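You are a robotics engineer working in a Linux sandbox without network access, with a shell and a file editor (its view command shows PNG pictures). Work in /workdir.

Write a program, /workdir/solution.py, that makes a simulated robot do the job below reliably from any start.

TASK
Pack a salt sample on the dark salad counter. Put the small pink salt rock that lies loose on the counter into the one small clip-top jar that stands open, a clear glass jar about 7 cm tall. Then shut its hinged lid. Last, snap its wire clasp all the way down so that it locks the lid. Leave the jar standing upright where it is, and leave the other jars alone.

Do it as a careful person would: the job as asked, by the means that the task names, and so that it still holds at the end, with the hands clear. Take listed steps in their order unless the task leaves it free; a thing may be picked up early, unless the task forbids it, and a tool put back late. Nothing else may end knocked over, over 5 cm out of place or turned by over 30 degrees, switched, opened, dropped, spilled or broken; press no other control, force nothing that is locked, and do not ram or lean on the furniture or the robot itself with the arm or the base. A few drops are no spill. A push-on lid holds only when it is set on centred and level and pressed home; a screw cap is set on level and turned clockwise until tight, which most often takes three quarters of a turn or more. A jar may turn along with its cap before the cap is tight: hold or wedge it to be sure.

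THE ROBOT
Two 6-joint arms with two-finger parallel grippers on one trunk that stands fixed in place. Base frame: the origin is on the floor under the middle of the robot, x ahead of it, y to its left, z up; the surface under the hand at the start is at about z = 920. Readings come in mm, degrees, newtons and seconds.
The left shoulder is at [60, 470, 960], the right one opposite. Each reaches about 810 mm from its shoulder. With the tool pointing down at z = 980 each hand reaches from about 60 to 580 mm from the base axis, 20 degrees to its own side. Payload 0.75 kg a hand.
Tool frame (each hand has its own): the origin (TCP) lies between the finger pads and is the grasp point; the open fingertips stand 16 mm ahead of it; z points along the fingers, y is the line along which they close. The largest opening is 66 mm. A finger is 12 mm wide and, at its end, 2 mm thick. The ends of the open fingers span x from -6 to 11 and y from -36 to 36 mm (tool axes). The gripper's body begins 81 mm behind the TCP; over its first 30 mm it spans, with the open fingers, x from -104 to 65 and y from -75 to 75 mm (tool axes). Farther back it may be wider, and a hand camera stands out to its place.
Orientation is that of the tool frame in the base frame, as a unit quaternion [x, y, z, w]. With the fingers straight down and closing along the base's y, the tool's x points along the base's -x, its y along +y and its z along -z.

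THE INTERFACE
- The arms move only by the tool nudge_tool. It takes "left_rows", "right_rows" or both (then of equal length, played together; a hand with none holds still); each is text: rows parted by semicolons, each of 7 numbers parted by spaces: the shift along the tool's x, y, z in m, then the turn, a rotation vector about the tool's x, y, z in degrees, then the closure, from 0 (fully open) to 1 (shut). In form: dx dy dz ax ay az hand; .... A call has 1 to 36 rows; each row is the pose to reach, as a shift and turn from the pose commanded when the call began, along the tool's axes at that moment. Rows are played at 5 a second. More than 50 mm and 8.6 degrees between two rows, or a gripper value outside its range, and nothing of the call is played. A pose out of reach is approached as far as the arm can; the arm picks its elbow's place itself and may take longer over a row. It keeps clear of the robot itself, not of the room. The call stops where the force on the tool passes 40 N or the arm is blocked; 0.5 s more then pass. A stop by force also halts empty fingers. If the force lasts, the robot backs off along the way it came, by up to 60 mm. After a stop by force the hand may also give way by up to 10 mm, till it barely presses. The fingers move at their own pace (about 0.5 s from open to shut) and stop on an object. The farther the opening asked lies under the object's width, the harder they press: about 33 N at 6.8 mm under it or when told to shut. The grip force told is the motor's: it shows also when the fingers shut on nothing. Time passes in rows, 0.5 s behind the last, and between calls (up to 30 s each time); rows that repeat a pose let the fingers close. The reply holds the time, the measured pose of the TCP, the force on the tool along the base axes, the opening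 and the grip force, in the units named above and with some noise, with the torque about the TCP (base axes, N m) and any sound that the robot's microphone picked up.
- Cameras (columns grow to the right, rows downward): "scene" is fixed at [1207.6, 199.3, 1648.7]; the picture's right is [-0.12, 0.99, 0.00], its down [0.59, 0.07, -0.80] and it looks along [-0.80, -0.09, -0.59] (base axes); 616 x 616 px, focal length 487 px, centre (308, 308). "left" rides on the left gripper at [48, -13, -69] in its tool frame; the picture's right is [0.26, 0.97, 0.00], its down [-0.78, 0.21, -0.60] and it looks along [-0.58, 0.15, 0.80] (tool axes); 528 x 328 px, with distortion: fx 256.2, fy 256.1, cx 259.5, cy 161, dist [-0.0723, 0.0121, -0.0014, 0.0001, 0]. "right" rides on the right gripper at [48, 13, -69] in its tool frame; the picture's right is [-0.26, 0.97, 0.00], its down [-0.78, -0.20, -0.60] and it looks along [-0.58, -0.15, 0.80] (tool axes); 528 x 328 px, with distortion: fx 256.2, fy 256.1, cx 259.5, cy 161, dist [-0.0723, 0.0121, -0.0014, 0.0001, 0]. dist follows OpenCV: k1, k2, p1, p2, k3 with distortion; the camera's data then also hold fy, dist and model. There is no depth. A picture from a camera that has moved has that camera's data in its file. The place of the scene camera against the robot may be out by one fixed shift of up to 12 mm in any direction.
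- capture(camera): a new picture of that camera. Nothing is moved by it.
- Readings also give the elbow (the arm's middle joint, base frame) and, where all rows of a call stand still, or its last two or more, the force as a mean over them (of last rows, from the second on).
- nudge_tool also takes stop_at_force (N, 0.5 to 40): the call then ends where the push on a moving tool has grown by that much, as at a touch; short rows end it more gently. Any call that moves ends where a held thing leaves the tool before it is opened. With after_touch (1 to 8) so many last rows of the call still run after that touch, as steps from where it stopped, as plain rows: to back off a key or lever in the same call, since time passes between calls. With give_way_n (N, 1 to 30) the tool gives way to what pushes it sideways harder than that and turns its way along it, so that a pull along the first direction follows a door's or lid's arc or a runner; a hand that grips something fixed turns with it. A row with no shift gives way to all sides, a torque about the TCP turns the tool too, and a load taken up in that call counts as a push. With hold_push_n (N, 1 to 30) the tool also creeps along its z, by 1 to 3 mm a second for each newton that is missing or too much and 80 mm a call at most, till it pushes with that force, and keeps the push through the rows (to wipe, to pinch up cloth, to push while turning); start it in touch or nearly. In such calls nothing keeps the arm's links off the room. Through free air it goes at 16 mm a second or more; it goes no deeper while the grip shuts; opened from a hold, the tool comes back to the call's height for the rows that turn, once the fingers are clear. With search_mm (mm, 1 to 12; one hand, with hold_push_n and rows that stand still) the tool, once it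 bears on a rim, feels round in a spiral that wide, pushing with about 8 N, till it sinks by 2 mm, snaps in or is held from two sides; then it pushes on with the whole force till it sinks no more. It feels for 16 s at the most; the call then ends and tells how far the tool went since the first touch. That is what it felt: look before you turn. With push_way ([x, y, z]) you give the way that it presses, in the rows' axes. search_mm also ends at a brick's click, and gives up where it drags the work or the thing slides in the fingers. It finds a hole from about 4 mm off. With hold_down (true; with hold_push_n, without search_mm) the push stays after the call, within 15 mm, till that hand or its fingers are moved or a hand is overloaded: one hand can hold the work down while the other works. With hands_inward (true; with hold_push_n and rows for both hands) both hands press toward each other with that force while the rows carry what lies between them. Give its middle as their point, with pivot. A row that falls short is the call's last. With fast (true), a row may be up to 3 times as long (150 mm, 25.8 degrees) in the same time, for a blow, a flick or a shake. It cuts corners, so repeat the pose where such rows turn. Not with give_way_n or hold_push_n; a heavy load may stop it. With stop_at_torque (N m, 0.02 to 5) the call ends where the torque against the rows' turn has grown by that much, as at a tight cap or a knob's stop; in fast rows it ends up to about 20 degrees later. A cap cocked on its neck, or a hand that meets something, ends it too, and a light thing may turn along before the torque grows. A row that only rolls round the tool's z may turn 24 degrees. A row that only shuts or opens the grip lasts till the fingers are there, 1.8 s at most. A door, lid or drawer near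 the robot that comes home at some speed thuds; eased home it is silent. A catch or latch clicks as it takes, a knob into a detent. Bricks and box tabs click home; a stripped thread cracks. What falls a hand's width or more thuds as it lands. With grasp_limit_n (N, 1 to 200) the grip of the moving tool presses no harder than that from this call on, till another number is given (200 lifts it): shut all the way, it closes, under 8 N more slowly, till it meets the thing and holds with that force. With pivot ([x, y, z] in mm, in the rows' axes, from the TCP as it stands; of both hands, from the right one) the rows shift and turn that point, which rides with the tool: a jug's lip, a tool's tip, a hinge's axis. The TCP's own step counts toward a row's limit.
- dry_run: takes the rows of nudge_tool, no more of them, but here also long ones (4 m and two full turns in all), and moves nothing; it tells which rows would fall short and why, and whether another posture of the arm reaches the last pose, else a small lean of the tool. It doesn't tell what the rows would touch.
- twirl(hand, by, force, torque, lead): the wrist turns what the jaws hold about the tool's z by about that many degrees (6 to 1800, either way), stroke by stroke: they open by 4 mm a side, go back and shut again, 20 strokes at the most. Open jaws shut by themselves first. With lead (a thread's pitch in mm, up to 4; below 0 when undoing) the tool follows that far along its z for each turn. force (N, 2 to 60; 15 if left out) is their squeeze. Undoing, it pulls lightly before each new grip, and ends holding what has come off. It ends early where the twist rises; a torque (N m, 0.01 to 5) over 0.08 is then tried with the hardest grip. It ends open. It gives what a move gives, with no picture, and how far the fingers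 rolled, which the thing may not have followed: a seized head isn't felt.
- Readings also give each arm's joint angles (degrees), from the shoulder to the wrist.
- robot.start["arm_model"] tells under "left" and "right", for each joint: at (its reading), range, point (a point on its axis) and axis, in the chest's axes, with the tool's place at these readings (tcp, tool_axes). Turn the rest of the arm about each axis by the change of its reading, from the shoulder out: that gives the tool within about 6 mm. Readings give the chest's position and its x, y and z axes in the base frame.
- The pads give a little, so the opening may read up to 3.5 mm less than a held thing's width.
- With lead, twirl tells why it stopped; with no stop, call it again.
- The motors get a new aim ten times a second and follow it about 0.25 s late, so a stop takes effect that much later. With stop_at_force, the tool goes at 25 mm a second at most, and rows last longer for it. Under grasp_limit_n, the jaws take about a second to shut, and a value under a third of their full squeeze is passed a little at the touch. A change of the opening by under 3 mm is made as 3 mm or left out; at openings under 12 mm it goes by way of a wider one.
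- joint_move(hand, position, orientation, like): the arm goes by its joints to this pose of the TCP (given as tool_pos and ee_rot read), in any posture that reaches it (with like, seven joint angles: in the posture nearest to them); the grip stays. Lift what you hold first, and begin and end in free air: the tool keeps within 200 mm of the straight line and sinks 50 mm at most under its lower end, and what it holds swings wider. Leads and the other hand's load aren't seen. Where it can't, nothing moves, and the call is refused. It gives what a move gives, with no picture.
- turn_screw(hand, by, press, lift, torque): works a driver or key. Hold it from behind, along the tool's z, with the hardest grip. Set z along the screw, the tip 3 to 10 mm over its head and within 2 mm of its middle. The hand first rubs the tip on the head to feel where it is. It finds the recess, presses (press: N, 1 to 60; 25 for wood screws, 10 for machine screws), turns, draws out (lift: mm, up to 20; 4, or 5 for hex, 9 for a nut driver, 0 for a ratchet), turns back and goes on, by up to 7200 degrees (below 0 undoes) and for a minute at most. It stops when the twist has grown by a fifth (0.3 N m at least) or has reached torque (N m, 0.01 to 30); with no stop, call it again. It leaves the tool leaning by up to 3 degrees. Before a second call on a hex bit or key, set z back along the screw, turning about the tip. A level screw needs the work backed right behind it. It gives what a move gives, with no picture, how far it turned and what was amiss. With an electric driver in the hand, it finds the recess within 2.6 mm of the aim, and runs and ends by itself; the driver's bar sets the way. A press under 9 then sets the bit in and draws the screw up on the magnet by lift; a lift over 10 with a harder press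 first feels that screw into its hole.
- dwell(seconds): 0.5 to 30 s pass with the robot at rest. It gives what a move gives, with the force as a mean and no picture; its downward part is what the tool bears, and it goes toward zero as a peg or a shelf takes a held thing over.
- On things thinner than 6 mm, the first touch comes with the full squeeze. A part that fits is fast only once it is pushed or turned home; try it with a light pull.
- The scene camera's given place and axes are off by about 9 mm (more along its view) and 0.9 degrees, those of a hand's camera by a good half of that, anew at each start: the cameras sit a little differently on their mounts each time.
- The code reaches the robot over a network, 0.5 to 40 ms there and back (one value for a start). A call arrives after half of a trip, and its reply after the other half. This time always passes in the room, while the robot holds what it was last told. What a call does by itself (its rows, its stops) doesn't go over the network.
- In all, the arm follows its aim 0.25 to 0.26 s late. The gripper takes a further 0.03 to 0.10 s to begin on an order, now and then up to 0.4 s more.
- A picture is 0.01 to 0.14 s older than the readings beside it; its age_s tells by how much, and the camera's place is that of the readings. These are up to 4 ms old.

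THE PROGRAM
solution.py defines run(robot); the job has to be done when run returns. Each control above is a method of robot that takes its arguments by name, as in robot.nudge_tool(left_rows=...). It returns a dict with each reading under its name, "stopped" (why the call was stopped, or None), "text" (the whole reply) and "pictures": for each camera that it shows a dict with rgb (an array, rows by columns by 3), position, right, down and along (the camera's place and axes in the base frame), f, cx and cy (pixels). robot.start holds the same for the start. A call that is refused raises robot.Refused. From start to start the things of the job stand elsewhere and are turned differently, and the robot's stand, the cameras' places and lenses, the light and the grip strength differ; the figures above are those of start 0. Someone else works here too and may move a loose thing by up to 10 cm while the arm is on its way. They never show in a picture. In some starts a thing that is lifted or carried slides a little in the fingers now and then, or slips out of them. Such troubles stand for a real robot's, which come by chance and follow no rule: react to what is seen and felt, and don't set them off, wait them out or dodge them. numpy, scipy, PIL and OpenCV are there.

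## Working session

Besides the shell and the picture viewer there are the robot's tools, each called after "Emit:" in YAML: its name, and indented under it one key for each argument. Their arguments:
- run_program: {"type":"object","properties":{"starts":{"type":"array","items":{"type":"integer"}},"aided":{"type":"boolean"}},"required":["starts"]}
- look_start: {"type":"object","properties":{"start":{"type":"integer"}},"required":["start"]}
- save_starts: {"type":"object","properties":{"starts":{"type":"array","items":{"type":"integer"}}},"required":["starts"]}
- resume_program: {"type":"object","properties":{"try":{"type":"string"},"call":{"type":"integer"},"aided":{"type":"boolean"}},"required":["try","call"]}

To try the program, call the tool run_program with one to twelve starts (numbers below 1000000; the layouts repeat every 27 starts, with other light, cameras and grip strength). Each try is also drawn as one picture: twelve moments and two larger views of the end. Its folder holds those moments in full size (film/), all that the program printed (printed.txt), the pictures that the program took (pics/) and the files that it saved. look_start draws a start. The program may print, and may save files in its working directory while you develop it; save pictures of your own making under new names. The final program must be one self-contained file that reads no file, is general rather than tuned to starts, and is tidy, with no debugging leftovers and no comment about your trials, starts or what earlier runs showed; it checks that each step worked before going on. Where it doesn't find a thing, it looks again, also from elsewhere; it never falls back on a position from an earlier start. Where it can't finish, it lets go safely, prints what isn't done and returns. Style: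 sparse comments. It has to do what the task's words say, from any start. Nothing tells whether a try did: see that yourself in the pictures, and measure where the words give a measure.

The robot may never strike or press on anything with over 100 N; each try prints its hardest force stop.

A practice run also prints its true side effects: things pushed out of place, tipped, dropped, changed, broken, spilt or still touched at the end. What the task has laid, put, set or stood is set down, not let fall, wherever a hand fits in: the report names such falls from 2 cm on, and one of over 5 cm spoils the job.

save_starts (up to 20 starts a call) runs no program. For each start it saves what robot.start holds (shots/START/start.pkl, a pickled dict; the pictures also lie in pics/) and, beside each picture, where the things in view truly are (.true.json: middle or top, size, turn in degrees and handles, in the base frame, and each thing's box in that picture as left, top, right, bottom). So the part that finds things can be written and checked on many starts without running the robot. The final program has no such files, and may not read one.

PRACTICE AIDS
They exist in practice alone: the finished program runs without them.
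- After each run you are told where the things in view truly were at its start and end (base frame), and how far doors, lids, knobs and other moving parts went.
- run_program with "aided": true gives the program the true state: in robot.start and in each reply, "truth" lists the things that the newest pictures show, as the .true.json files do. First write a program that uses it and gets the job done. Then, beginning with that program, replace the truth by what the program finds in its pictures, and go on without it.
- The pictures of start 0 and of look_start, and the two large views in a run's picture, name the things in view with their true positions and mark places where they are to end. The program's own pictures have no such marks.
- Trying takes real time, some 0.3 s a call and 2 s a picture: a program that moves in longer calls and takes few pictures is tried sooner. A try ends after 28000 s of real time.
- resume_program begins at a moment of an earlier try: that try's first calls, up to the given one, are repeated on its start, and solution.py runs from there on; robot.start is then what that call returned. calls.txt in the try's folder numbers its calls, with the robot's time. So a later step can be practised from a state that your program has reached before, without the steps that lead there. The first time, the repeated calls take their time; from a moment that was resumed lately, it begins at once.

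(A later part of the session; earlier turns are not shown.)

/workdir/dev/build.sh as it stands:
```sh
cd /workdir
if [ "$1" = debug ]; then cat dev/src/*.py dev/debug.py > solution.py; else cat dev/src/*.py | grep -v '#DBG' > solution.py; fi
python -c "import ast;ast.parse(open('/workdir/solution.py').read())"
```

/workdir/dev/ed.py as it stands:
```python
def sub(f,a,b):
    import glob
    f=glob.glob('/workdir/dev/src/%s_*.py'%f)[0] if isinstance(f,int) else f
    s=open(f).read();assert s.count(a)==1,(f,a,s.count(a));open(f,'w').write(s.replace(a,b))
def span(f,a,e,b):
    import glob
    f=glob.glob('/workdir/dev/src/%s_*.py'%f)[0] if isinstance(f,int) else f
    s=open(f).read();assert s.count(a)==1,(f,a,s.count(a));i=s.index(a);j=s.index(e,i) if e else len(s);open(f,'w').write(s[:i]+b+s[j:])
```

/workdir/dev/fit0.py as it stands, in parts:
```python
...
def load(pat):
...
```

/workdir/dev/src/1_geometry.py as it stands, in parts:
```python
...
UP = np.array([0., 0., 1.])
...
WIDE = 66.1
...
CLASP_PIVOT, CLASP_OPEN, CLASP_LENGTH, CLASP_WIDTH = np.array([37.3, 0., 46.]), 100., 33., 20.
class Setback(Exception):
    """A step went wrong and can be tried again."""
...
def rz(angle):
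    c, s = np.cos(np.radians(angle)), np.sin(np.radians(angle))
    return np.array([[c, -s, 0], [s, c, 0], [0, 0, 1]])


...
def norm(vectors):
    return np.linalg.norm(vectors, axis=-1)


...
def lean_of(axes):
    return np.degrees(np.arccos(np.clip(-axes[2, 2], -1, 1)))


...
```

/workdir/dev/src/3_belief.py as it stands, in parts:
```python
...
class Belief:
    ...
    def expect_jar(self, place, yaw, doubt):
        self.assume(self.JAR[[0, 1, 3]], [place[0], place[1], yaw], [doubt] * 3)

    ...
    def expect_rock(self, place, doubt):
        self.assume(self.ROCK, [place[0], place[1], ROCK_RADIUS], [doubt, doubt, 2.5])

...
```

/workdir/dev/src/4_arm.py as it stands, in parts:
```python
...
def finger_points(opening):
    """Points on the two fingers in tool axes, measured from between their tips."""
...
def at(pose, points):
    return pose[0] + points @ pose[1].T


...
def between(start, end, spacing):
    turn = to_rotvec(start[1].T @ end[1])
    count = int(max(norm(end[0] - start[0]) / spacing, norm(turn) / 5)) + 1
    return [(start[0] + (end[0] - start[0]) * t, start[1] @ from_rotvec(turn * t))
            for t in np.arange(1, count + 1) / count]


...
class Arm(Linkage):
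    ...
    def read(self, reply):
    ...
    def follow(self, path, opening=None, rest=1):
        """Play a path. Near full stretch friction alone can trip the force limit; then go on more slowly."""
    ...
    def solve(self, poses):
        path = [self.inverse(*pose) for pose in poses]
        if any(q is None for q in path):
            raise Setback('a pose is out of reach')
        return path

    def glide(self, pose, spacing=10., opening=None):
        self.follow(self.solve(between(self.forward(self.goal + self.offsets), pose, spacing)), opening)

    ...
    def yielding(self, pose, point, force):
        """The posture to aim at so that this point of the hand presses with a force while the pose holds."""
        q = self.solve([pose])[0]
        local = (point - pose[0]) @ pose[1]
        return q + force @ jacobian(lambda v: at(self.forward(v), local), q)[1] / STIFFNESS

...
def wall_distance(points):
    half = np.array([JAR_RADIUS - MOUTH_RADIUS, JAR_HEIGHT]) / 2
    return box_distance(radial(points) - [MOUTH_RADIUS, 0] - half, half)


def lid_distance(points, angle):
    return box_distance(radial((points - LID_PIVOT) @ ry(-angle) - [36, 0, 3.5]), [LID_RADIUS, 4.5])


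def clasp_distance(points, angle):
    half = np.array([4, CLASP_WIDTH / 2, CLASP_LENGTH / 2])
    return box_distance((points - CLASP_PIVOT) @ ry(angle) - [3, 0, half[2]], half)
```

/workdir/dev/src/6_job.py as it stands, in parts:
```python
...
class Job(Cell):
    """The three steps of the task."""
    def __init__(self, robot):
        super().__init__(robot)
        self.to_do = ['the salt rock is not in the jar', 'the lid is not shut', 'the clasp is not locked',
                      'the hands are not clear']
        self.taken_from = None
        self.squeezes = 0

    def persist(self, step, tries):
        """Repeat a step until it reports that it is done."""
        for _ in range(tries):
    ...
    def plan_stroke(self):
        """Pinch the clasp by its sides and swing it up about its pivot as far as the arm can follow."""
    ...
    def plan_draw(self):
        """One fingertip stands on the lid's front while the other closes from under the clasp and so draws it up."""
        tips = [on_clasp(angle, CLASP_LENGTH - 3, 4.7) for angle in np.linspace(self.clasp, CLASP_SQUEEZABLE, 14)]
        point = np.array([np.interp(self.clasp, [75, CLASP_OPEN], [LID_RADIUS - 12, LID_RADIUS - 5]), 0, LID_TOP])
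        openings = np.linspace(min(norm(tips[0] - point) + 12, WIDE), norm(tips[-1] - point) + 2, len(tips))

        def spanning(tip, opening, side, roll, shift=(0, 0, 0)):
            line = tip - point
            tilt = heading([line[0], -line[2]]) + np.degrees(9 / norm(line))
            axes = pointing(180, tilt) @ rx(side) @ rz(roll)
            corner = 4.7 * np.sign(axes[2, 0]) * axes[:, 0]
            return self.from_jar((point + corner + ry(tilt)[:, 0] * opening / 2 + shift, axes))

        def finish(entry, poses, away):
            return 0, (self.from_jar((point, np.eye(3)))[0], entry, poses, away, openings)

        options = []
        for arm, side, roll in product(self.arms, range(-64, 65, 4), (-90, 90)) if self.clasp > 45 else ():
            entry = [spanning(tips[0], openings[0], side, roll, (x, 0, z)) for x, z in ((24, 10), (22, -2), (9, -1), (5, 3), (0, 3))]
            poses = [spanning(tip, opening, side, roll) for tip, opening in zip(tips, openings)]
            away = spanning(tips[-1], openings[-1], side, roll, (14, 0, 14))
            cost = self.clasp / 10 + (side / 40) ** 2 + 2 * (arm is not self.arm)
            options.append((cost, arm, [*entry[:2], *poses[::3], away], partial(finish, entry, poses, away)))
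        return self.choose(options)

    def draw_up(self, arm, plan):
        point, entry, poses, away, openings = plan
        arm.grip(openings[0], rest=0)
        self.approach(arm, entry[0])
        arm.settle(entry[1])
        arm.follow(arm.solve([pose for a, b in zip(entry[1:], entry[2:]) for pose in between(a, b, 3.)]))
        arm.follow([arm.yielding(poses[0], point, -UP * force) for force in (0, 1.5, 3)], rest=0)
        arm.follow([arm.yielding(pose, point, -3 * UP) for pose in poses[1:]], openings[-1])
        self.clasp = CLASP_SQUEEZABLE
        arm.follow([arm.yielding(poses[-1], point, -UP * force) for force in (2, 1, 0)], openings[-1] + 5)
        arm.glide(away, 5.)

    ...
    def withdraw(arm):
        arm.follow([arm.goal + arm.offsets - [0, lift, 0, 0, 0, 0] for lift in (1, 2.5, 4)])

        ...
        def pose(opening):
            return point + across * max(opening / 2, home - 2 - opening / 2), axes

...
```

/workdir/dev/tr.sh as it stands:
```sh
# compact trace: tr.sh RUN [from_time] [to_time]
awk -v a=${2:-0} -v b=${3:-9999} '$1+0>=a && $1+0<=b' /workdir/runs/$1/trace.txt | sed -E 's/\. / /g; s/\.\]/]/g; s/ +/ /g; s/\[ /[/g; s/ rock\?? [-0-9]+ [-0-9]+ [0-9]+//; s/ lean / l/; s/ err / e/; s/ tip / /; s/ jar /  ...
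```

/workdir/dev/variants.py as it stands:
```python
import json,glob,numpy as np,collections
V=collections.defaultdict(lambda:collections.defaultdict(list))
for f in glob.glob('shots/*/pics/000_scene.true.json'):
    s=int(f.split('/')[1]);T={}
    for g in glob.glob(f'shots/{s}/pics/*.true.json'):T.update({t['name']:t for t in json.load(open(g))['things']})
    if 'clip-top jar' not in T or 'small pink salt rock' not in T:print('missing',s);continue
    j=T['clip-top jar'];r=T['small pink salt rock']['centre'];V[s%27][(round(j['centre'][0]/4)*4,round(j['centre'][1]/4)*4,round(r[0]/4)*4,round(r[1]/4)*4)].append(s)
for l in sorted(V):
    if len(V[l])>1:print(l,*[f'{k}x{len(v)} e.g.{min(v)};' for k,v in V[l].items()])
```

```bash
cd /workdir && for r in 040_start2777 040_start23 040_start39 040_start12; do echo $r; sh dev/tr.sh $r | grep "lock_clasp/draw_up" | cut -c1-150; done
```

```text
040_start2777
040_start23
040_start39
040_start12
```

```bash
cd /workdir && for r in 040_start2777 040_start23 040_start39 040_start12; do echo $r; sh dev/tr.sh $r | grep -E "draw_up" | grep -vE "approach|withdraw|settle" | cut -c1-150; done
cat > dev/t_draw.py <<'E'
import glob,pickle,json,time,sys
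for f in sorted(glob.glob('/workdir/dev/src/*.py')):exec(open(f).read())
np.set_printoptions(precision=1,suppress=True,linewidth=200)
class R:
    class Refused(Exception):pass
def job(s):
    R.start=pickle.load(open(f'/workdir/shots/{s}/start.pkl','rb'));T={t['name']:t for t in json.load(open(f'/workdir/shots/{s}/pics/000_scene.true.json'))['things']}
    J=Job(R);B=J.belief;j=T['clip-top jar'];B.expect_jar(j['centre'],j['yaw']-90,1);B.mean[14]=j['foot_top_z'][0];B.expect_rock(T['small pink salt rock']['centre'],1);J.free_spots=dict(jar=B.foot);J.lid=0
    return J
if __name__=='__main__':
  J=job(2777);B=J.belief
  for cl in (100,53):
    J.clasp=cl;c,a,p=J.plan_draw();pt,entry,poses,away,op=p
    loc=lambda P:((P[0]-B.foot)@rz(B.yaw),rz(-B.yaw)@P[1])
    P=loc(poses[0]);print(cl,c,op[0],P)
    f=finger_points(op[0])
    print('     ',np.arange(24,-1,-3))
    for z in range(10,-7,-2):
        print('%3d'%z,' '.join('%4.1f/%4.1f'%(min(lid_distance(h,0).min(),wall_distance(h).min()),clasp_distance(h,cl).min()) for x in range(24,-1,-3) for h in [at(P,f)+[x,0,z]]))
E
python dev/t_draw.py
```

```text
040_start2777
139.9 l draw_up/glide 7 e[2 2 -1] [50 -5 57] l68 F [25 -18 -2] w 66.0 g 0.1 | 481 -109 954 y41 t3 lid 0 cl 100.0 
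141.1 l work_clasp/draw_up 3 e[1 1 1] [49 -4 48] l67 F [6 -2 5] w 66.0 g 0.0 | 481 -109 953 y41 t2 lid 2 cl 100.0 
144.4 l work_clasp/draw_up 14 e[1 1 -1] [44 -4 63] l57 F [-2 2 -8] w 37.6 g 0.5 | 475 -114 952 y42 t0 lid 0 cl 62.2 
145.8 l work_clasp/draw_up 4 e[-1 0 -1] [43 -5 73] l58 F [7 -7 -4] w 42.6 g 0.1 | 475 -114 952 y42 t0 lid 0 cl 53.9 
147.3 l draw_up/glide 5 e[-1 0 -3] [56 -5 84] l58 F [-15 12 -6] w 42.6 g 0.0 | 475 -114 952 y42 t0 lid 0 cl 51.9 
165.7 l draw_up/glide 7 e[1 0 0] [54 -6 64] l60 F [26 -20 0] w 65.6 g 0.2 | 469 -118 952 y44 t0 lid 0 cl 51.9 
166.9 l work_clasp/draw_up 3 e[0 0 1] [53 -4 55] l60 F [-5 5 3] w 65.6 g 0.0 | 468 -119 952 y44 t0 lid 0 cl 51.9 
170.8 l work_clasp/draw_up 14 e[0 -1 1] [42 -5 65] l58 F [-3 4 -10] w 37.2 g 0.0 | 467 -119 953 y43 t0 lid 2 cl 51.9 
172.2 l work_clasp/draw_up 4 e[0 -1 -1] [42 -6 72] l58 F [7 -3 -5] w 42.8 g 0.1 | 467 -120 953 y42 t1 lid 8 cl 51.9 
173.7 l draw_up/glide 5 e[-1 -2 0] [54 -6 87] l59 F [-18 17 -4] w 43.0 g 0.1 | 468 -120 952 y43 t0 lid 0 cl 51.9 heard: thud 
193.2 l draw_up/glide 7 e[1 -1 2] [53 -7 67] l60 F [22 -19 -1] w 66.0 g 0.0 | 468 -120 952 y42 t0 lid 0 cl 52.0 
194.3 l work_clasp/draw_up 3 e[1 -3 13] [52 -7 66] l61 F [2 -2 8] w 66.0 g 0.1 | 468 -120 952 y42 t0 lid 0 cl 52.0 
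197.7 l work_clasp/draw_up 14 e[2 -1 13] [44 -6 77] l59 F [9 -6 -1] w 37.6 g 0.6 | 468 -120 952 y43 t0 lid 0 cl 25.5 
199.6 l work_clasp/draw_up 4 e[1 -2 5] [43 -7 78] l59 F [10 -8 -3] w 43.6 g 0.1 | 468 -120 952 y43 t0 lid 0 cl 25.5 
201.1 l draw_up/glide 5 e[0 -1 3] [56 -6 90] l59 F [-18 15 -5] w 43.6 g 0.1 | 468 -120 952 y43 t0 lid 0 cl 25.5 
040_start23
143.6 l draw_up/glide 7 e[0 1 2] [47 -4 59] l63 F [25 -16 -1] w 65.9 g 0.0 | 427 -60 959 y44 t0 lid 0 cl 95.5 
144.8 l work_clasp/draw_up 3 e[0 -1 9] [46 -5 57] l64 F [13 -6 10] w 65.9 g 0.2 | 428 -61 959 y43 t0 lid 0 cl 95.4 
148.1 l work_clasp/draw_up 14 e[-2 -1 9] [40 -4 74] l49 F [-1 3 -4] w 38.9 g 0.3 | 428 -60 959 y44 t0 lid 0 cl 22.7 
149.5 l work_clasp/draw_up 4 e[-3 -2 4] [39 -5 76] l49 F [-3 4 -8] w 42.5 g 0.1 | 428 -60 959 y44 t0 lid 0 cl 22.7 
151.1 l draw_up/glide 5 e[-4 -1 2] [53 -3 89] l49 F [-23 17 -6] w 42.5 g 0.0 | 428 -60 959 y44 t0 lid 0 cl 22.7 
040_start39
178.7 r draw_up/glide 8 e[2 0 2] [48 6 60] l68 F [31 2 -2] w 66.0 g 0.1 | 573 -167 951 y-43 t0 lid 0 cl 92.6 
179.8 r work_clasp/draw_up 3 e[1 1 8] [47 6 57] l68 F [8 -1 7] w 66.0 g 0.2 | 573 -167 951 y-43 t0 lid 0 cl 92.5 
183.7 r work_clasp/draw_up 14 e[1 0 9] [43 6 75] l57 F [26 3 3] w 36.7 g 0.6 | 573 -167 951 y-43 t0 lid 0 cl 28.5 
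185.0 r work_clasp/draw_up 4 e[0 2 3] [42 7 75] l57 F [1 0 -7] w 41.5 g 0.1 | 573 -167 951 y-43 t0 lid 0 cl 28.5 
186.6 r draw_up/glide 5 e[-1 1 4] [55 5 90] l57 F [-28 -2 -4] w 41.5 g 0.0 | 573 -167 951 y-43 t0 lid 0 cl 28.5 
040_start12
183.0 r draw_up/glide 7 e[2 -2 3] [49 6 60] l64 F [31 -1 0] w 66.0 g 0.0 | 524 -218 965 y-43 t0 lid 0 cl 100.0 
184.1 r work_clasp/draw_up 3 e[0 -1 5] [47 5 55] l64 F [15 -2 7] w 66.0 g 0.3 | 524 -218 965 y-43 t0 lid 0 cl 100.0 
188.0 r work_clasp/draw_up 14 e[-2 1 2] [41 4 69] l49 F [28 2 2] w 36.7 g 0.0 | 521 -215 965 y-43 t0 lid 0 cl 48.4 
189.4 r work_clasp/draw_up 4 e[-2 1 1] [40 5 73] l49 F [4 0 -6] w 43.7 g 0.1 | 521 -214 965 y-41 t0 lid 0 cl 48.5 
190.9 r draw_up/glide 5 e[-3 1 2] [53 4 88] l50 F [-25 -1 -6] w 43.7 g 0.0 | 521 -214 965 y-41 t0 lid 0 cl 47.7 
209.9 r draw_up/glide 7 e[1 0 3] [54 6 67] l49 F [32 2 4] w 65.8 g 0.0 | 521 -214 965 y-41 t0 lid 0 cl 47.7 
211.0 r work_clasp/draw_up 3 e[1 1 7] [54 7 64] l48 F [11 0 9] w 65.8 g 1.4 | 521 -214 965 y-41 t0 lid 0 cl 47.7 
214.3 r work_clasp/draw_up 14 e[0 0 7] [42 5 74] l47 F [30 2 5] w 37.4 g 0.5 | 521 -214 965 y-41 t0 lid 0 cl 27.0 
216.2 r work_clasp/draw_up 4 e[1 1 6] [42 7 78] l47 F [14 0 -1] w 43.7 g 0.1 | 521 -214 965 y-41 t0 lid 0 cl 27.0 
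217.7 r draw_up/glide 5 e[-1 -1 6] [56 4 92] l47 F [-30 -2 -8] w 43.7 g 0.0 | 521 -214 965 y-41 t0 lid 0 cl 27.0 
100 17.474965413183327 66.1 (array([46.8, -3.1, 56.1]), array([[-0.6,  0.5, -0.6],
       [ 0.7, -0. , -0.7],
       [-0.4, -0.8, -0.4]]))
      [24 21 18 15 12  9  6  3  0]
 10 21.4/16.3 18.9/13.4 16.4/10.4 14.1/ 7.4 12.2/ 4.5 10.8/ 1.5 10.0/-1.4 10.0/-2.5 10.0/-3.9
  8 20.3/16.7 17.8/13.7 15.3/10.7 12.8/ 7.8 10.6/ 4.8  8.9/ 1.9  8.1/-0.8  8.0/-1.5  8.0/-2.2
  6 19.4/17.0 16.7/14.0 14.2/11.1 11.7/ 8.1  9.2/ 5.2  7.2/ 2.3  6.1/ 1.1  6.0/-0.7  6.0/-1.7
  4 18.7/17.3 15.9/14.4 13.2/11.5 10.6/ 8.6  8.1/ 5.9  5.7/ 3.7  4.1/ 2.3  4.0/ 1.3  4.0/-0.6
  2 18.1/17.8 15.2/15.0 12.4/12.2  9.6/ 9.5  7.0/ 7.1  4.5/ 5.4  2.2/ 3.7  2.0/ 2.4  2.0/ 1.3
  0 17.8/18.5 14.8/15.7 11.8/13.1  8.9/10.7  6.0/ 8.7  3.4/ 7.2  1.0/ 5.5  0.0/ 3.8  0.0/ 2.8
 -2 17.7/19.3 14.7/16.7 11.7/14.3  8.7/12.1  5.7/10.4  2.7/ 8.7  0.1/ 7.2 -2.0/ 5.6 -2.0/ 4.3
 -4 16.7/20.3 14.2/17.9 11.7/15.6  8.7/13.7  5.7/12.1  2.7/10.4 -0.3/ 8.8 -2.7/ 7.5 -4.0/ 6.0
 -6 15.9/21.5 13.2/19.2 10.6/17.1  8.1/15.3  5.7/13.7  2.7/12.2 -0.3/10.5 -3.3/ 9.3 -4.1/ 7.9
53 11.593513952420626 62.03742416338117 (array([46.1, -3.1, 66.6]), array([[-0.4,  0.8, -0.4],
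       [ 0.7, -0. , -0.7],
       [-0.6, -0.6, -0.5]]))
      [24 21 18 15 12  9  6  3  0]
 10 15.2/25.8 13.4/22.8 11.7/19.9 10.4/17.0 10.0/14.1 10.0/11.4 10.0/ 8.7 10.0/ 6.4 10.0/ 3.9
  8 13.8/26.2 11.8/23.3 10.0/20.5  8.5/17.7  8.0/14.9  8.0/12.3  8.0/ 9.9  8.0/ 7.5  8.0/ 5.2
  6 12.5/26.8 10.2/24.0  8.4/21.2  6.7/18.5  6.0/15.9  6.0/13.5  6.0/11.1  6.0/ 8.7  6.0/ 6.3
  4 11.4/27.5  8.9/24.8  6.8/22.1  5.0/19.5  4.0/17.1  4.0/14.7  4.0/12.3  4.0/ 9.8  4.0/ 7.4
  2 10.6/25.9  7.8/25.7  5.3/23.1  3.4/20.7  2.0/18.3  2.0/15.9  2.0/13.5  2.0/11.0  2.0/ 8.9
  0 10.1/24.3  7.1/26.1  4.2/24.3  1.8/21.9  0.0/19.4  0.0/17.1  0.0/14.6  0.0/12.4  0.0/10.1
 -2 10.0/22.7  7.0/24.5  4.0/25.5  1.0/23.0 -1.0/20.7 -2.0/18.2 -2.0/15.9 -2.0/13.7 -2.0/11.5
 -4  9.7/21.1  6.7/22.9  3.7/24.7  0.8/24.3 -2.0/21.8 -3.3/19.5 -4.0/17.3 -4.0/15.0 -4.0/12.9
 -6  8.9/19.5  6.7/21.3  3.7/23.1  0.7/24.9 -2.0/23.0 -4.5/20.9 -4.5/18.6 -4.5/16.5 -4.5/14.1
```

```bash
cd /workdir && PYTHONPATH=dev python - <<'E'
from ed import *
sub(6,"""        openings = np.linspace(min(norm(tips[0] - point) + 12, WIDE), norm(tips[-1] - point) + 2, len(tips))
""","""        openings = np.linspace(min(norm(tips[0] - point) + 14, WIDE), norm(tips[-1] - point) + 2, len(tips))
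        high = np.interp(self.clasp, [75, CLASP_OPEN], [8, 5.5]) + self.draw_allowance
""")
sub(6,"""            entry = [spanning(tips[0], openings[0], side, roll, (x, 0, z)) for x, z in ((24, 10), (22, -2), (9, -1), (5, 3), (0, 3))]
""","""            entry = [spanning(tips[0], openings[0], side, roll, (x, 0, high)) for x in (30, 14, 1)]
""")
sub(6,"""        arm.follow(arm.solve([pose for a, b in zip(entry[1:], entry[2:]) for pose in between(a, b, 3.)]))
        arm.follow([arm.yielding(poses[0], point, -UP * force) for force in (0, 1.5, 3)], rest=0)
""","""        arm.glide(entry[2], 4.)
        arm.follow([arm.yielding(poses[0], point, -UP * force) for force in (0, 1.5, 3)])
        if arm.pose[0][2] < poses[0][0][2] - 5:
            self.draw_allowance = min(self.draw_allowance + 3, 6)
            arm.glide((arm.pose[0] + entry[0][0] - entry[2][0], entry[0][1]), 6.)
            self.withdraw(arm)
            raise Setback('the finger came down beside the lid')
""")
sub(6,"""        self.squeezes = 0

""","""        self.squeezes = 0
        self.draw_allowance = 0

""")
sub(6,"[*entry[:2], *poses[::3], away]","[entry[0], *poses[::3], away]")
E
cat > /tmp/a.py <<'E'
from t_draw import *
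for s in (38,22,26,12,39,23,2777,41,100004,3,0):
    J=job(s);o=''
    for cl in (100,85,70,55):
        J.clasp=cl;J.arm=None;c,a,p=J.plan_draw();c2,a2,p2=J.plan_stroke()
        o+=' | %d draw %.1f %s st %.1f %s'%(cl,c-cl/10-2,'%s l%.0f b%.0f'%(a.side[0],lean_of(p[2][0][1]),min(q[2] for q in a.solve(p[2]))) if a else '',c2-2,'%.0f'%p2[1] if a2 else '')
    print(s,o)
E
PYTHONPATH=dev python /tmp/a.py
```

```text
Traceback (most recent call last):
  File "/tmp/a.py", line 1, in <module>
    from t_draw import *
  File "/workdir/dev/t_draw.py", line 2, in <module>
    for f in sorted(glob.glob('/workdir/dev/src/*.py')):exec(open(f).read())
                                                        ~~~~^^^^^^^^^^^^^^^^
  File "<string>", line 11, in <module>
ModuleNotFoundError: No module named 'cv2'
```

```bash
cd /workdir && cp /tmp/a.py dev/t_draw2.py && python dev/t_draw2.py
```

```text
38  | 100 draw inf  st 16.2 17 | 85 draw 6.2 r l71 b58 st 13.4 12 | 70 draw 5.8 r l68 b61 st inf  | 55 draw 5.7 r l63 b57 st 10.3 11
22  | 100 draw 4.1 r l58 b50 st 8.2 40 | 85 draw 3.1 r l49 b56 st 7.2 29 | 70 draw 2.2 r l42 b46 st 6.7 22 | 55 draw 1.7 r l38 b54 st 5.5 29
26  | 100 draw 5.7 r l69 b48 st 9.8 23 | 85 draw 5.3 r l64 b47 st 8.1 23 | 70 draw 4.9 r l60 b47 st 4.4 22 | 55 draw 4.3 r l57 b47 st 3.9 17
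12  | 100 draw 5.0 r l63 b57 st 8.4 28 | 85 draw 3.9 r l56 b60 st 6.6 29 | 70 draw 3.3 r l48 b55 st 5.3 22 | 55 draw 2.9 r l45 b59 st 4.8 17
39  | 100 draw 5.5 r l67 b56 st 15.8 17 | 85 draw 5.1 r l61 b59 st 13.7 12 | 70 draw 4.1 r l55 b54 st 11.5 16 | 55 draw 3.8 r l52 b55 st 11.1 11
23  | 100 draw 5.0 l l63 b54 st inf  | 85 draw 4.0 l l56 b54 st inf  | 70 draw 3.4 l l50 b53 st inf  | 55 draw 3.1 l l47 b53 st inf 
2777  | 100 draw 5.7 l l69 b49 st inf  | 85 draw 5.3 l l64 b48 st inf  | 70 draw 4.8 l l60 b48 st inf  | 55 draw 4.3 l l57 b48 st inf 
41  | 100 draw 4.2 r l57 b53 st 5.6 40 | 85 draw 3.1 r l48 b52 st 4.0 58 | 70 draw 2.2 r l41 b51 st 3.2 44 | 55 draw 1.7 r l37 b58 st 1.8 29
100004  | 100 draw 4.6 l l60 b53 st 7.1 40 | 85 draw 3.5 l l51 b54 st 5.8 29 | 70 draw 2.8 l l45 b54 st 5.3 22 | 55 draw 2.2 l l41 b54 st 5.1 17
3  | 100 draw 4.1 r l57 b104 st 4.9 40 | 85 draw 3.0 r l49 b100 st 4.3 58 | 70 draw 2.0 r l41 b99 st 3.1 44 | 55 draw 1.6 r l37 b99 st 1.6 29
0  | 100 draw inf  st 7.9 28 | 85 draw inf  st 6.2 29 | 70 draw inf  st 4.2 22 | 55 draw inf  st 3.6 23
```

```bash
cd /workdir && sh dev/build.sh debug && python dev/variants.py 2>&1 | tail -32 | cut -c1-220
```

```text
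2 (536, -68, 632, 36)x6 e.g.2756; (480, -112, 576, -8)x7 e.g.2;
3 (512, -416, 628, -368)x13 e.g.3; (548, -120, 664, -68)x2 e.g.2217;
8 (516, 16, 492, 200)x1 e.g.8; (468, 72, 448, 252)x2 e.g.35; (456, -128, 432, 52)x1 e.g.100043;
9 (464, -44, 544, 140)x3 e.g.9; (464, -44, 544, 144)x1 e.g.100044;
11 (404, -100, 484, 48)x12 e.g.11; (460, -56, 540, 92)x2 e.g.38;
12 (576, -168, 704, 104)x12 e.g.39; (528, -224, 656, 48)x2 e.g.12;
14 (448, -72, 532, 180)x9 e.g.14; (352, -20, 432, 232)x5 e.g.41;
15 (368, -32, 472, 188)x3 e.g.15; (420, -32, 520, 184)x1 e.g.100050;
20 (464, -64, 572, -44)x11 e.g.20; (512, -16, 624, 8)x4 e.g.47;
21 (524, 72, 608, 248)x3 e.g.21; (480, 16, 564, 192)x1 e.g.100029;
22 (508, -84, 580, 212)x3 e.g.22; (520, 16, 588, 312)x1 e.g.100003;
23 (428, -60, 480, 76)x8 e.g.23; (468, 96, 520, 228)x2 e.g.100004; (480, -104, 532, 32)x4 e.g.2777;
```

```bash
cd /workdir && python - <<'E'
import glob,json,os,collections
D=collections.defaultdict(list)
for f in glob.glob('shots/*/pics/000_scene.true.json'):
    s=int(f.split('/')[1]);T={t['name']:t for t in json.load(open(f))['things']}
    if s%27 in(3,11,12,23): D[(s%27,round(T['clip-top jar']['centre'][0]/10))].append(s)
for k in sorted(D):print(k,sorted(D[k]))
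E
```

```text
(3, 51) [3, 30, 2703, 2730, 2757, 2811, 2838, 2865, 2892, 2919, 2946, 100011, 100038]
(3, 55) [2217, 2784]
(11, 40) [11, 2711, 2738, 2792, 2819, 2846, 2873, 2900, 2927, 2954, 100019, 100046]
(11, 46) [38, 2765]
(12, 53) [12, 2955]
(12, 57) [39, 2712, 2739, 2766, 2793, 2820, 2847, 2874, 2901, 2928, 100020, 100047]
(23, 43) [23, 2723, 2750, 2831, 2912, 2939, 2966, 100031]
(23, 47) [100004, 100058]
(23, 48) [2777, 2804, 2858, 2885]
```

Emit:
run_program:
  starts: [2777,2804,2858,2885,2723,2750,2712,2739]
  aided: true

```text
start 2777: the program ran to its end; ended at 213 s after 104 calls; force stops 0; side effects: none; picture: runs/042_start2777/film.png
truly, at the start (base frame, mm): small pink salt rock middle [532.0, 30.0, 931.0], turned -125.0 degrees; clip-top jar middle [482.0, -106.0, 952.0], turned 133.0 degrees; clip-top jar lid middle [438.0, -148.0, 1017.0], turned to 125.0 degrees (shut 0.0, open 125.0); clip-top jar clasp middle [524.0, -66.0, 954.0], turned to 100.0 degrees (shut 0.0, open 100.0); iced tea dispenser lid middle [716.0, 408.0, 1263.0], turned to -0.0 degrees (shut 0.0, open 125.0); iced tea dispenser middle [744.0, 410.0, 1111.0], turned 94.0 degrees
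truly, at the end (base frame, mm): small pink salt rock middle [467.0, -116.0, 934.0], turned 160.0 degrees; clip-top jar middle [476.0, -114.0, 952.0], turned 133.0 degrees; clip-top jar lid middle [476.0, -114.0, 995.0], turned to -0.0 degrees (shut 0.0, open 125.0); clip-top jar clasp middle [507.0, -85.0, 983.0], turned to 0.0 degrees (shut 0.0, open 100.0); clump of cucumber slices middle [641.0, -526.0, 1017.0], turned -92.0 degrees; big cork lid middle [691.0, -528.0, 1125.0], turned 94.0 degrees; iced tea dispenser lid middle [716.0, 408.0, 1263.0], turned to -0.0 degrees (shut 0.0, open 125.0); clump of cucumber slices middle [668.0, -484.0, 1017.0], turned -152.0 degrees
truly, parts that move: clip-top jar lid turns from 0 (shut) to 125 (open) degrees: 125 at the start, -0 to 125 on the way, -0 at the end; clip-top jar clasp turns from 0 (shut) to 100 (open) degrees: 100 at the start, -0 to 100 on the way, 0 at the end; iced tea dispenser lid turns from 0 (shut) to 125 (open) degrees: -0 at the start, -0 to -0 on the way, -0 at the end
trying again: stopped in row 3 (left hand): the held thing left the tool; the commanded pose is now the measured one

start 2804: the program ran to its end; ended at 192 s after 93 calls; force stops 0; side effects: none; picture: runs/042_start2804/film.png
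truly, at the start (base frame, mm): small pink salt rock middle [532.0, 30.0, 931.0], turned -125.0 degrees; clip-top jar middle [482.0, -106.0, 952.0], turned 133.0 degrees; clip-top jar lid middle [438.0, -147.0, 1017.0], turned to 125.0 degrees (shut 0.0, open 125.0); clip-top jar clasp middle [524.0, -66.0, 954.0], turned to 100.0 degrees (shut 0.0, open 100.0); iced tea dispenser lid middle [715.0, 408.0, 1263.0], turned to -0.0 degrees (shut 0.0, open 125.0); iced tea dispenser middle [744.0, 410.0, 1111.0], turned 94.0 degrees
truly, at the end (base frame, mm): small pink salt rock middle [471.0, -114.0, 936.0], turned -118.0 degrees; clip-top jar middle [481.0, -106.0, 952.0], turned 134.0 degrees; clip-top jar lid middle [481.0, -106.0, 995.0], turned to -0.0 degrees (shut 0.0, open 125.0); clip-top jar clasp middle [512.0, -77.0, 983.0], turned to 0.0 degrees (shut 0.0, open 100.0); clump of cucumber slices middle [641.0, -526.0, 1017.0], turned -92.0 degrees; big cork lid middle [691.0, -528.0, 1125.0], turned 94.0 degrees; iced tea dispenser lid middle [715.0, 408.0, 1263.0], turned to -0.0 degrees (shut 0.0, open 125.0)
truly, parts that move: clip-top jar lid turns from 0 (shut) to 125 (open) degrees: 125 at the start, -0 to 125 on the way, -0 at the end; clip-top jar clasp turns from 0 (shut) to 100 (open) degrees: 100 at the start, 0 to 100 on the way, 0 at the end; iced tea dispenser lid turns from 0 (shut) to 125 (open) degrees: -0 at the start, -0 to -0 on the way, -0 at the end

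start 2858: the program ran to its end; ended at 188 s after 91 calls; force stops 0; side effects: none; picture: runs/042_start2858/film.png
truly, at the start (base frame, mm): small pink salt rock middle [532.0, 30.0, 932.0], turned -125.0 degrees; clip-top jar middle [482.0, -106.0, 954.0], turned 133.0 degrees; clip-top jar lid middle [438.0, -148.0, 1019.0], turned to 125.0 degrees (shut 0.0, open 125.0); clip-top jar clasp middle [524.0, -66.0, 956.0], turned to 100.0 degrees (shut 0.0, open 100.0); iced tea dispenser lid middle [716.0, 408.0, 1265.0], turned to -0.0 degrees (shut 0.0, open 125.0); iced tea dispenser middle [744.0, 410.0, 1113.0], turned 94.0 degrees
truly, at the end (base frame, mm): small pink salt rock middle [487.0, -98.0, 937.0], turned -6.0 degrees; clip-top jar middle [480.0, -111.0, 954.0], turned 129.0 degrees; clip-top jar lid middle [480.0, -111.0, 997.0], turned to -0.0 degrees (shut 0.0, open 125.0); clip-top jar clasp middle [513.0, -85.0, 985.0], turned to 0.0 degrees (shut 0.0, open 100.0); clump of cucumber slices middle [641.0, -526.0, 1019.0], turned -92.0 degrees; big cork lid middle [691.0, -528.0, 1127.0], turned 94.0 degrees; clump of cucumber slices middle [668.0, -484.0, 1019.0], turned -152.0 degrees; iced tea dispenser lid middle [716.0, 408.0, 1265.0], turned to -0.0 degrees (shut 0.0, open 125.0)
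truly, parts that move: clip-top jar lid turns from 0 (shut) to 125 (open) degrees: 125 at the start, -0 to 125 on the way, -0 at the end; clip-top jar clasp turns from 0 (shut) to 100 (open) degrees: 100 at the start, 0 to 100 on the way, 0 at the end; iced tea dispenser lid turns from 0 (shut) to 125 (open) degrees: -0 at the start, -0 to -0 on the way, -0 at the end

start 2885: the program ran to its end; ended at 190 s after 90 calls; force stops 0; side effects: none; picture: runs/042_start2885/film.png
truly, at the start (base frame, mm): small pink salt rock middle [532.0, 30.0, 931.0], turned -125.0 degrees; clip-top jar middle [482.0, -106.0, 953.0], turned 133.0 degrees; clip-top jar lid middle [438.0, -148.0, 1018.0], turned to 125.0 degrees (shut 0.0, open 125.0); clip-top jar clasp middle [524.0, -66.0, 955.0], turned to 100.0 degrees (shut 0.0, open 100.0); iced tea dispenser middle [744.0, 410.0, 1112.0], turned 94.0 degrees
truly, at the end (base frame, mm): small pink salt rock middle [465.0, -117.0, 936.0], turned -151.0 degrees; clip-top jar middle [479.0, -110.0, 953.0], turned 133.0 degrees; clip-top jar lid middle [479.0, -110.0, 996.0], turned to -0.0 degrees (shut 0.0, open 125.0); clip-top jar clasp middle [509.0, -82.0, 984.0], turned to 0.0 degrees (shut 0.0, open 100.0); clump of cucumber slices middle [641.0, -526.0, 1018.0], turned -92.0 degrees; big cork lid middle [691.0, -528.0, 1126.0], turned 94.0 degrees; clump of cucumber slices middle [668.0, -484.0, 1018.0], turned -152.0 degrees
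truly, parts that move: clip-top jar lid turns from 0 (shut) to 125 (open) degrees: 125 at the start, -0 to 125 on the way, -0 at the end; clip-top jar clasp turns from 0 (shut) to 100 (open) degrees: 100 at the start, -0 to 100 on the way, 0 at the end

start 2723: the program ran to its end; ended at 183 s after 89 calls; force stops 0; side effects: none; picture: runs/042_start2723/film.png
truly, at the start (base frame, mm): small pink salt rock middle [479.0, 76.0, 938.0], turned -125.0 degrees; clip-top jar middle [429.0, -59.0, 959.0], turned 133.0 degrees; clip-top jar lid middle [384.0, -101.0, 1024.0], turned to 125.0 degrees (shut 0.0, open 125.0); clip-top jar clasp middle [470.0, -20.0, 961.0], turned to 100.0 degrees (shut 0.0, open 100.0); iced tea dispenser middle [690.0, 456.0, 1118.0], turned 94.0 degrees; wooden block middle [662.0, 454.0, 948.0], turned 94.0 degrees
truly, at the end (base frame, mm): small pink salt rock middle [420.0, -65.0, 943.0], turned -148.0 degrees; clip-top jar middle [426.0, -62.0, 959.0], turned 133.0 degrees; clip-top jar lid middle [426.0, -62.0, 1002.0], turned to -0.0 degrees (shut 0.0, open 125.0); clip-top jar clasp middle [457.0, -33.0, 990.0], turned to 0.0 degrees (shut 0.0, open 100.0); clump of cucumber slices middle [588.0, -480.0, 1024.0], turned -92.0 degrees; big cork lid middle [638.0, -482.0, 1132.0], turned 94.0 degrees; clump of cucumber slices middle [614.0, -438.0, 1024.0], turned -152.0 degrees; clump of cucumber slices middle [594.0, -458.0, 986.0], turned -119.0 degrees; clump of cucumber slices middle [611.0, -524.0, 1024.0], turned -32.0 degrees; clump of cucumber slices middle [595.0, -508.0, 986.0], turned -59.0 degrees; iced tea dispenser middle [690.0, 456.0, 1118.0], turned 94.0 degrees; clump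 of cucumber slices middle [588.0, -485.0, 948.0], turned -86.0 degrees; big pickle jar middle [638.0, -482.0, 1023.0], turned 94.0 degrees; clump of cucumber slices middle [610.0, -440.0, 948.0], turned -146.0 degrees; clump of cucumber slices middle [637.0, -432.0, 986.0], turned -179.0 degrees; clump of cucumber slices middle [664.0, -439.0, 1024.0], turned 148.0 degrees
truly, parts that move: clip-top jar lid turns from 0 (shut) to 125 (open) degrees: 125 at the start, -0 to 125 on the way, -0 at the end; clip-top jar clasp turns from 0 (shut) to 100 (open) degrees: 100 at the start, -0 to 100 on the way, 0 at the end

start 2750: the program ran to its end; ended at 226 s after 106 calls; force stops 0; side effects: none; picture: runs/042_start2750/film.png
truly, at the start (base frame, mm): small pink salt rock middle [479.0, 76.0, 936.0], turned -125.0 degrees; clip-top jar middle [429.0, -59.0, 957.0], turned 133.0 degrees; clip-top jar lid middle [384.0, -101.0, 1022.0], turned to 125.0 degrees (shut 0.0, open 125.0); clip-top jar clasp middle [470.0, -20.0, 959.0], turned to 100.0 degrees (shut 0.0, open 100.0); iced tea dispenser middle [690.0, 456.0, 1116.0], turned 94.0 degrees; wooden block middle [662.0, 454.0, 946.0], turned 94.0 degrees
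truly, at the end (base frame, mm): small pink salt rock middle [406.0, -76.0, 941.0], turned -104.0 degrees; clip-top jar middle [420.0, -68.0, 957.0], turned 134.0 degrees; clip-top jar lid middle [420.0, -68.0, 1000.0], turned to -0.0 degrees (shut 0.0, open 125.0); clip-top jar clasp middle [450.0, -38.0, 988.0], turned to 0.0 degrees (shut 0.0, open 100.0); clump of cucumber slices middle [588.0, -480.0, 1022.0], turned -92.0 degrees; big cork lid middle [638.0, -482.0, 1130.0], turned 94.0 degrees; clump of cucumber slices middle [614.0, -438.0, 1022.0], turned -152.0 degrees; clump of cucumber slices middle [594.0, -458.0, 984.0], turned -119.0 degrees; clump of cucumber slices middle [611.0, -524.0, 1022.0], turned -32.0 degrees; clump of cucumber slices middle [595.0, -508.0, 984.0], turned -59.0 degrees; iced tea dispenser middle [690.0, 456.0, 1116.0], turned 94.0 degrees; clump of cucumber slices middle [588.0, -485.0, 946.0], turned -86.0 degrees; big pickle jar middle [638.0, -482.0, 1021.0], turned 94.0 degrees; clump of cucumber slices middle [637.0, -432.0, 984.0], turned -179.0 degrees; clump of cucumber slices middle [610.0, -440.0, 946.0], turned -146.0 degrees; clump of cucumber slices middle [664.0, -439.0, 1022.0], turned 148.0 degrees
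truly, parts that move: clip-top jar lid turns from 0 (shut) to 125 (open) degrees: 125 at the start, -0 to 125 on the way, -0 at the end; clip-top jar clasp turns from 0 (shut) to 100 (open) degrees: 100 at the start, -0 to 100 on the way, 0 at the end

start 2712: the program ran to its end; ended at 250 s after 122 calls; force stops 0; side effects: none; picture: runs/042_start2712/film.png
truly, at the start (base frame, mm): small pink salt rock middle [702.0, 102.0, 925.0], turned 108.0 degrees; clip-top jar middle [574.0, -167.0, 947.0], turned 47.0 degrees; clip-top jar lid middle [529.0, -126.0, 1012.0], turned to 125.0 degrees (shut 0.0, open 125.0); clip-top jar clasp middle [617.0, -206.0, 949.0], turned to 100.0 degrees (shut 0.0, open 100.0); iced tea dispenser middle [721.0, 664.0, 1106.0], turned 96.0 degrees
truly, at the end (base frame, mm): small pink salt rock middle [567.0, -166.0, 930.0], turned 90.0 degrees; clip-top jar middle [574.0, -168.0, 947.0], turned 46.0 degrees; clip-top jar lid middle [574.0, -168.0, 990.0], turned to -0.0 degrees (shut 0.0, open 125.0); clip-top jar clasp middle [604.0, -197.0, 978.0], turned to 0.0 degrees (shut 0.0, open 100.0)
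truly, parts that move: clip-top jar lid turns from 0 (shut) to 125 (open) degrees: 125 at the start, -0 to 125 on the way, -0 at the end; clip-top jar clasp turns from 0 (shut) to 100 (open) degrees: 100 at the start, -0 to 100 on the way, 0 at the end

start 2739: the program ran to its end; ended at 214 s after 102 calls; force stops 0; side effects: none; picture: runs/042_start2739/film.png
truly, at the start (base frame, mm): small pink salt rock middle [702.0, 102.0, 938.0], turned 108.0 degrees; clip-top jar middle [574.0, -167.0, 960.0], turned 47.0 degrees; clip-top jar lid middle [529.0, -126.0, 1025.0], turned to 125.0 degrees (shut 0.0, open 125.0); clip-top jar clasp middle [617.0, -206.0, 962.0], turned to 100.0 degrees (shut 0.0, open 100.0); iced tea dispenser middle [721.0, 664.0, 1119.0], turned 96.0 degrees
truly, at the end (base frame, mm): small pink salt rock middle [561.0, -166.0, 943.0], turned 127.0 degrees; clip-top jar middle [572.0, -165.0, 960.0], turned 49.0 degrees; clip-top jar lid middle [572.0, -165.0, 1003.0], turned to -0.0 degrees (shut 0.0, open 125.0); clip-top jar clasp middle [604.0, -193.0, 991.0], turned to 0.0 degrees (shut 0.0, open 100.0)
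truly, parts that move: clip-top jar lid turns from 0 (shut) to 125 (open) degrees: 125 at the start, -0 to 125 on the way, -0 at the end; clip-top jar clasp turns from 0 (shut) to 100 (open) degrees: 100 at the start, -0 to 100 on the way, 0 at the end
```

```bash
cd /workdir
cat dev/src/*.py > dev/bak/v042.py
for r in runs/042_*; do echo $r; sh dev/tr.sh $(basename $r) | grep -E "draw_up" | grep -vE "approach|withdraw|settle|grip" | sed -E 's/lock_clasp.draw_up/D/; s/ F \[[^]]*\]//' | cut -c1-130 | head -9; done
```

```text
runs/042_start2712
207.3 r draw_up/glide 5 e[0 -3 -1] [49 2 66] l59 w 66.0 g 0.3 | 574 -167 947 y-43 t0 lid 0 cl 80.3 
208.6 r D 4 e[1 0 8] [46 4 61] l60 w 66.0 g 0.5 | 574 -167 947 y-43 t0 lid 0 cl 80.2 
211.9 r D 14 e[0 -1 9] [41 2 76] l50 w 40.5 g 0.2 | 574 -167 947 y-43 t0 lid 0 cl 29.4 
213.2 r D 4 e[-1 -1 2] [40 2 75] l50 w 44.7 g 0.0 | 574 -167 947 y-43 t0 lid 0 cl 29.4 
214.7 r draw_up/glide 5 e[-2 -2 0] [54 1 88] l51 w 44.7 g 0.1 | 574 -167 947 y-43 t0 lid 0 cl 29.4 
runs/042_start2723
142.1 l draw_up/glide 5 e[1 1 -2] [48 -5 59] l62 w 66.0 g 0.0 | 427 -60 959 y42 t0 lid 0 cl 98.9 
143.4 l D 4 e[2 -1 10] [47 -5 59] l63 w 66.0 g 0.5 | 428 -61 959 y42 t0 lid 0 cl 98.9 
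146.8 l D 14 e[3 0 10] [44 -5 76] l48 w 37.2 g 1.6 | 428 -60 959 y42 t0 lid 0 cl 33.1 
148.1 l D 4 e[1 -1 3] [42 -5 76] l48 w 40.2 g 0.1 | 428 -61 959 y42 t0 lid 0 cl 33.1 
149.6 l draw_up/glide 5 e[0 0 -2] [56 -4 85] l48 w 40.2 g 0.1 | 428 -61 959 y42 t0 lid 0 cl 33.1 
runs/042_start2739
171.7 r draw_up/glide 5 e[1 -1 -3] [49 3 58] l68 w 66.0 g 0.1 | 572 -165 960 y-42 t0 lid 0 cl 100.0 
173.1 r D 4 e[1 0 7] [48 4 57] l69 w 66.0 g 0.1 | 572 -165 960 y-42 t0 lid 0 cl 100.0 
176.4 r D 14 e[0 0 8] [43 2 75] l58 w 37.2 g 1.1 | 572 -165 960 y-42 t0 lid 0 cl 7.2 
177.7 r D 4 e[-1 0 2] [42 3 75] l58 w 42.2 g 0.1 | 572 -165 960 y-42 t0 lid 0 cl 7.2 
179.3 r draw_up/glide 5 e[0 0 0] [56 3 88] l58 w 42.2 g 0.1 | 572 -165 960 y-42 t0 lid 0 cl 7.2 
runs/042_start2750
150.7 l draw_up/glide 5 e[2 2 -1] [50 -4 60] l63 w 65.9 g 0.0 | 426 -62 957 y43 t0 lid 0 cl 100.0 
152.0 l D 4 e[2 0 8] [48 -4 56] l63 w 65.9 g 0.0 | 426 -62 957 y43 t0 lid 0 cl 100.0 
155.3 l D 14 e[2 0 0] [44 -4 66] l48 w 37.2 g 0.2 | 423 -65 957 y43 t0 lid 0 cl 53.3 
156.7 l D 4 e[1 1 -2] [43 -4 71] l48 w 40.1 g 0.0 | 423 -65 957 y43 t0 lid 0 cl 48.9 
158.2 l draw_up/glide 5 e[0 0 1] [56 -3 88] l48 w 40.1 g 0.0 | 423 -65 957 y43 t0 lid 0 cl 47.3 
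177.5 l draw_up/glide 5 e[0 0 -1] [47 -4 73] l43 w 61.9 g 0.0 | 423 -65 957 y43 t0 lid 0 cl 47.3 
178.9 l D 4 e[1 -1 9] [46 -5 68] l44 w 62.6 g 1.8 | 423 -65 957 y43 t0 lid 0 cl 47.3 
182.2 l D 14 e[0 -1 9] [39 -4 75] l42 w 43.7 g 1.2 | 423 -64 958 y43 t1 lid 0 cl 30.6 
183.5 l D 4 e[1 -1 2] [39 -5 75] l42 w 46.6 g 0.0 | 423 -65 957 y43 t0 lid 0 cl 30.6 
runs/042_start2777
141.0 l draw_up/glide 5 e[1 1 1] [49 -3 66] l65 w 66.0 g 0.0 | 479 -109 952 y43 t0 lid 0 cl 100.0 
142.4 l D 4 e[2 0 13] [48 -4 62] l66 w 66.0 g 0.2 | 479 -109 952 y44 t0 lid 0 cl 100.0 
144.9 l D 14 e[0 0 0] [49 -1 53] l62 w 60.8 g 0.0 | 478 -112 952 y44 t0 lid 0 cl 90.6 
166.4 l draw_up/glide 5 e[1 0 1] [49 -4 65] l66 w 65.6 g 0.1 | 476 -114 952 y43 t0 lid 0 cl 86.2 
167.7 l D 4 e[2 -1 12] [47 -4 62] l66 w 66.0 g 0.9 | 476 -114 952 y43 t0 lid 0 cl 85.8 
171.1 l D 14 e[3 -1 12] [42 -4 77] l57 w 39.8 g 0.3 | 476 -114 952 y43 t0 lid 0 cl 34.6 
172.4 l D 4 e[1 -1 5] [41 -5 78] l58 w 44.8 g 0.1 | 476 -114 952 y43 t0 lid 0 cl 30.8 
174.0 l draw_up/glide 5 e[0 -2 3] [54 -4 90] l57 w 44.8 g 0.1 | 476 -114 952 y43 t0 lid 0 cl 30.8 
runs/042_start2804
145.1 l draw_up/glide 5 e[0 0 -1] [48 -3 61] l69 w 65.9 g 0.1 | 481 -106 952 y43 t0 lid 0 cl 95.1 
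146.4 l D 4 e[1 -1 12] [47 -4 60] l69 w 65.9 g 0.0 | 481 -106 952 y43 t0 lid 0 cl 95.0 
149.7 l D 14 e[0 -1 12] [42 -3 77] l59 w 36.7 g 0.1 | 481 -106 952 y44 t0 lid 0 cl 7.2 
151.6 l D 4 e[-2 -2 6] [40 -3 80] l59 w 42.7 g 0.0 | 481 -106 952 y44 t0 lid 0 cl 7.2 
153.1 l draw_up/glide 5 e[-2 -1 5] [55 -2 93] l59 w 42.7 g 0.2 | 481 -106 952 y44 t0 lid 0 cl 7.2 
runs/042_start2858
141.4 l draw_up/glide 5 e[2 1 -2] [50 -4 60] l69 w 65.9 g 0.0 | 480 -107 954 y43 t0 lid 0 cl 99.6 
142.7 l D 4 e[3 0 11] [49 -4 59] l69 w 65.9 g 0.8 | 481 -107 954 y43 t0 lid 0 cl 99.6 
146.0 l D 14 e[2 1 -2] [45 -3 62] l57 w 36.4 g 0.1 | 480 -110 954 y41 t0 lid 0 cl 51.4 
148.0 l D 4 e[2 -1 3] [44 -5 76] l59 w 42.1 g 0.0 | 480 -111 954 y39 t0 lid 15 cl 39.8 
149.5 l draw_up/glide 5 e[1 0 -1] [57 -3 87] l58 w 42.5 g 0.2 | 480 -111 954 y39 t0 lid 0 cl 39.8 heard: thud 
runs/042_start2885
146.0 l draw_up/glide 5 e[1 1 -1] [49 -3 60] l69 w 65.9 g 0.2 | 479 -108 953 y44 t0 lid 0 cl 99.7 
147.4 l D 4 e[1 0 11] [48 -3 59] l69 w 65.9 g 0.2 | 479 -108 953 y44 t0 lid 0 cl 99.7 
151.2 l D 14 e[1 1 5] [44 -2 69] l58 w 35.7 g 0.1 | 478 -110 953 y43 t0 lid 0 cl 42.1 
152.5 l D 4 e[1 0 3] [43 -4 77] l58 w 41.7 g 0.2 | 479 -110 953 y43 t0 lid 0 cl 41.6 
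154.1 l draw_up/glide 5 e[-1 1 0] [57 -2 87] l58 w 41.7 g 0.1 | 479 -110 953 y43 t0 lid 0 cl 41.3 
```

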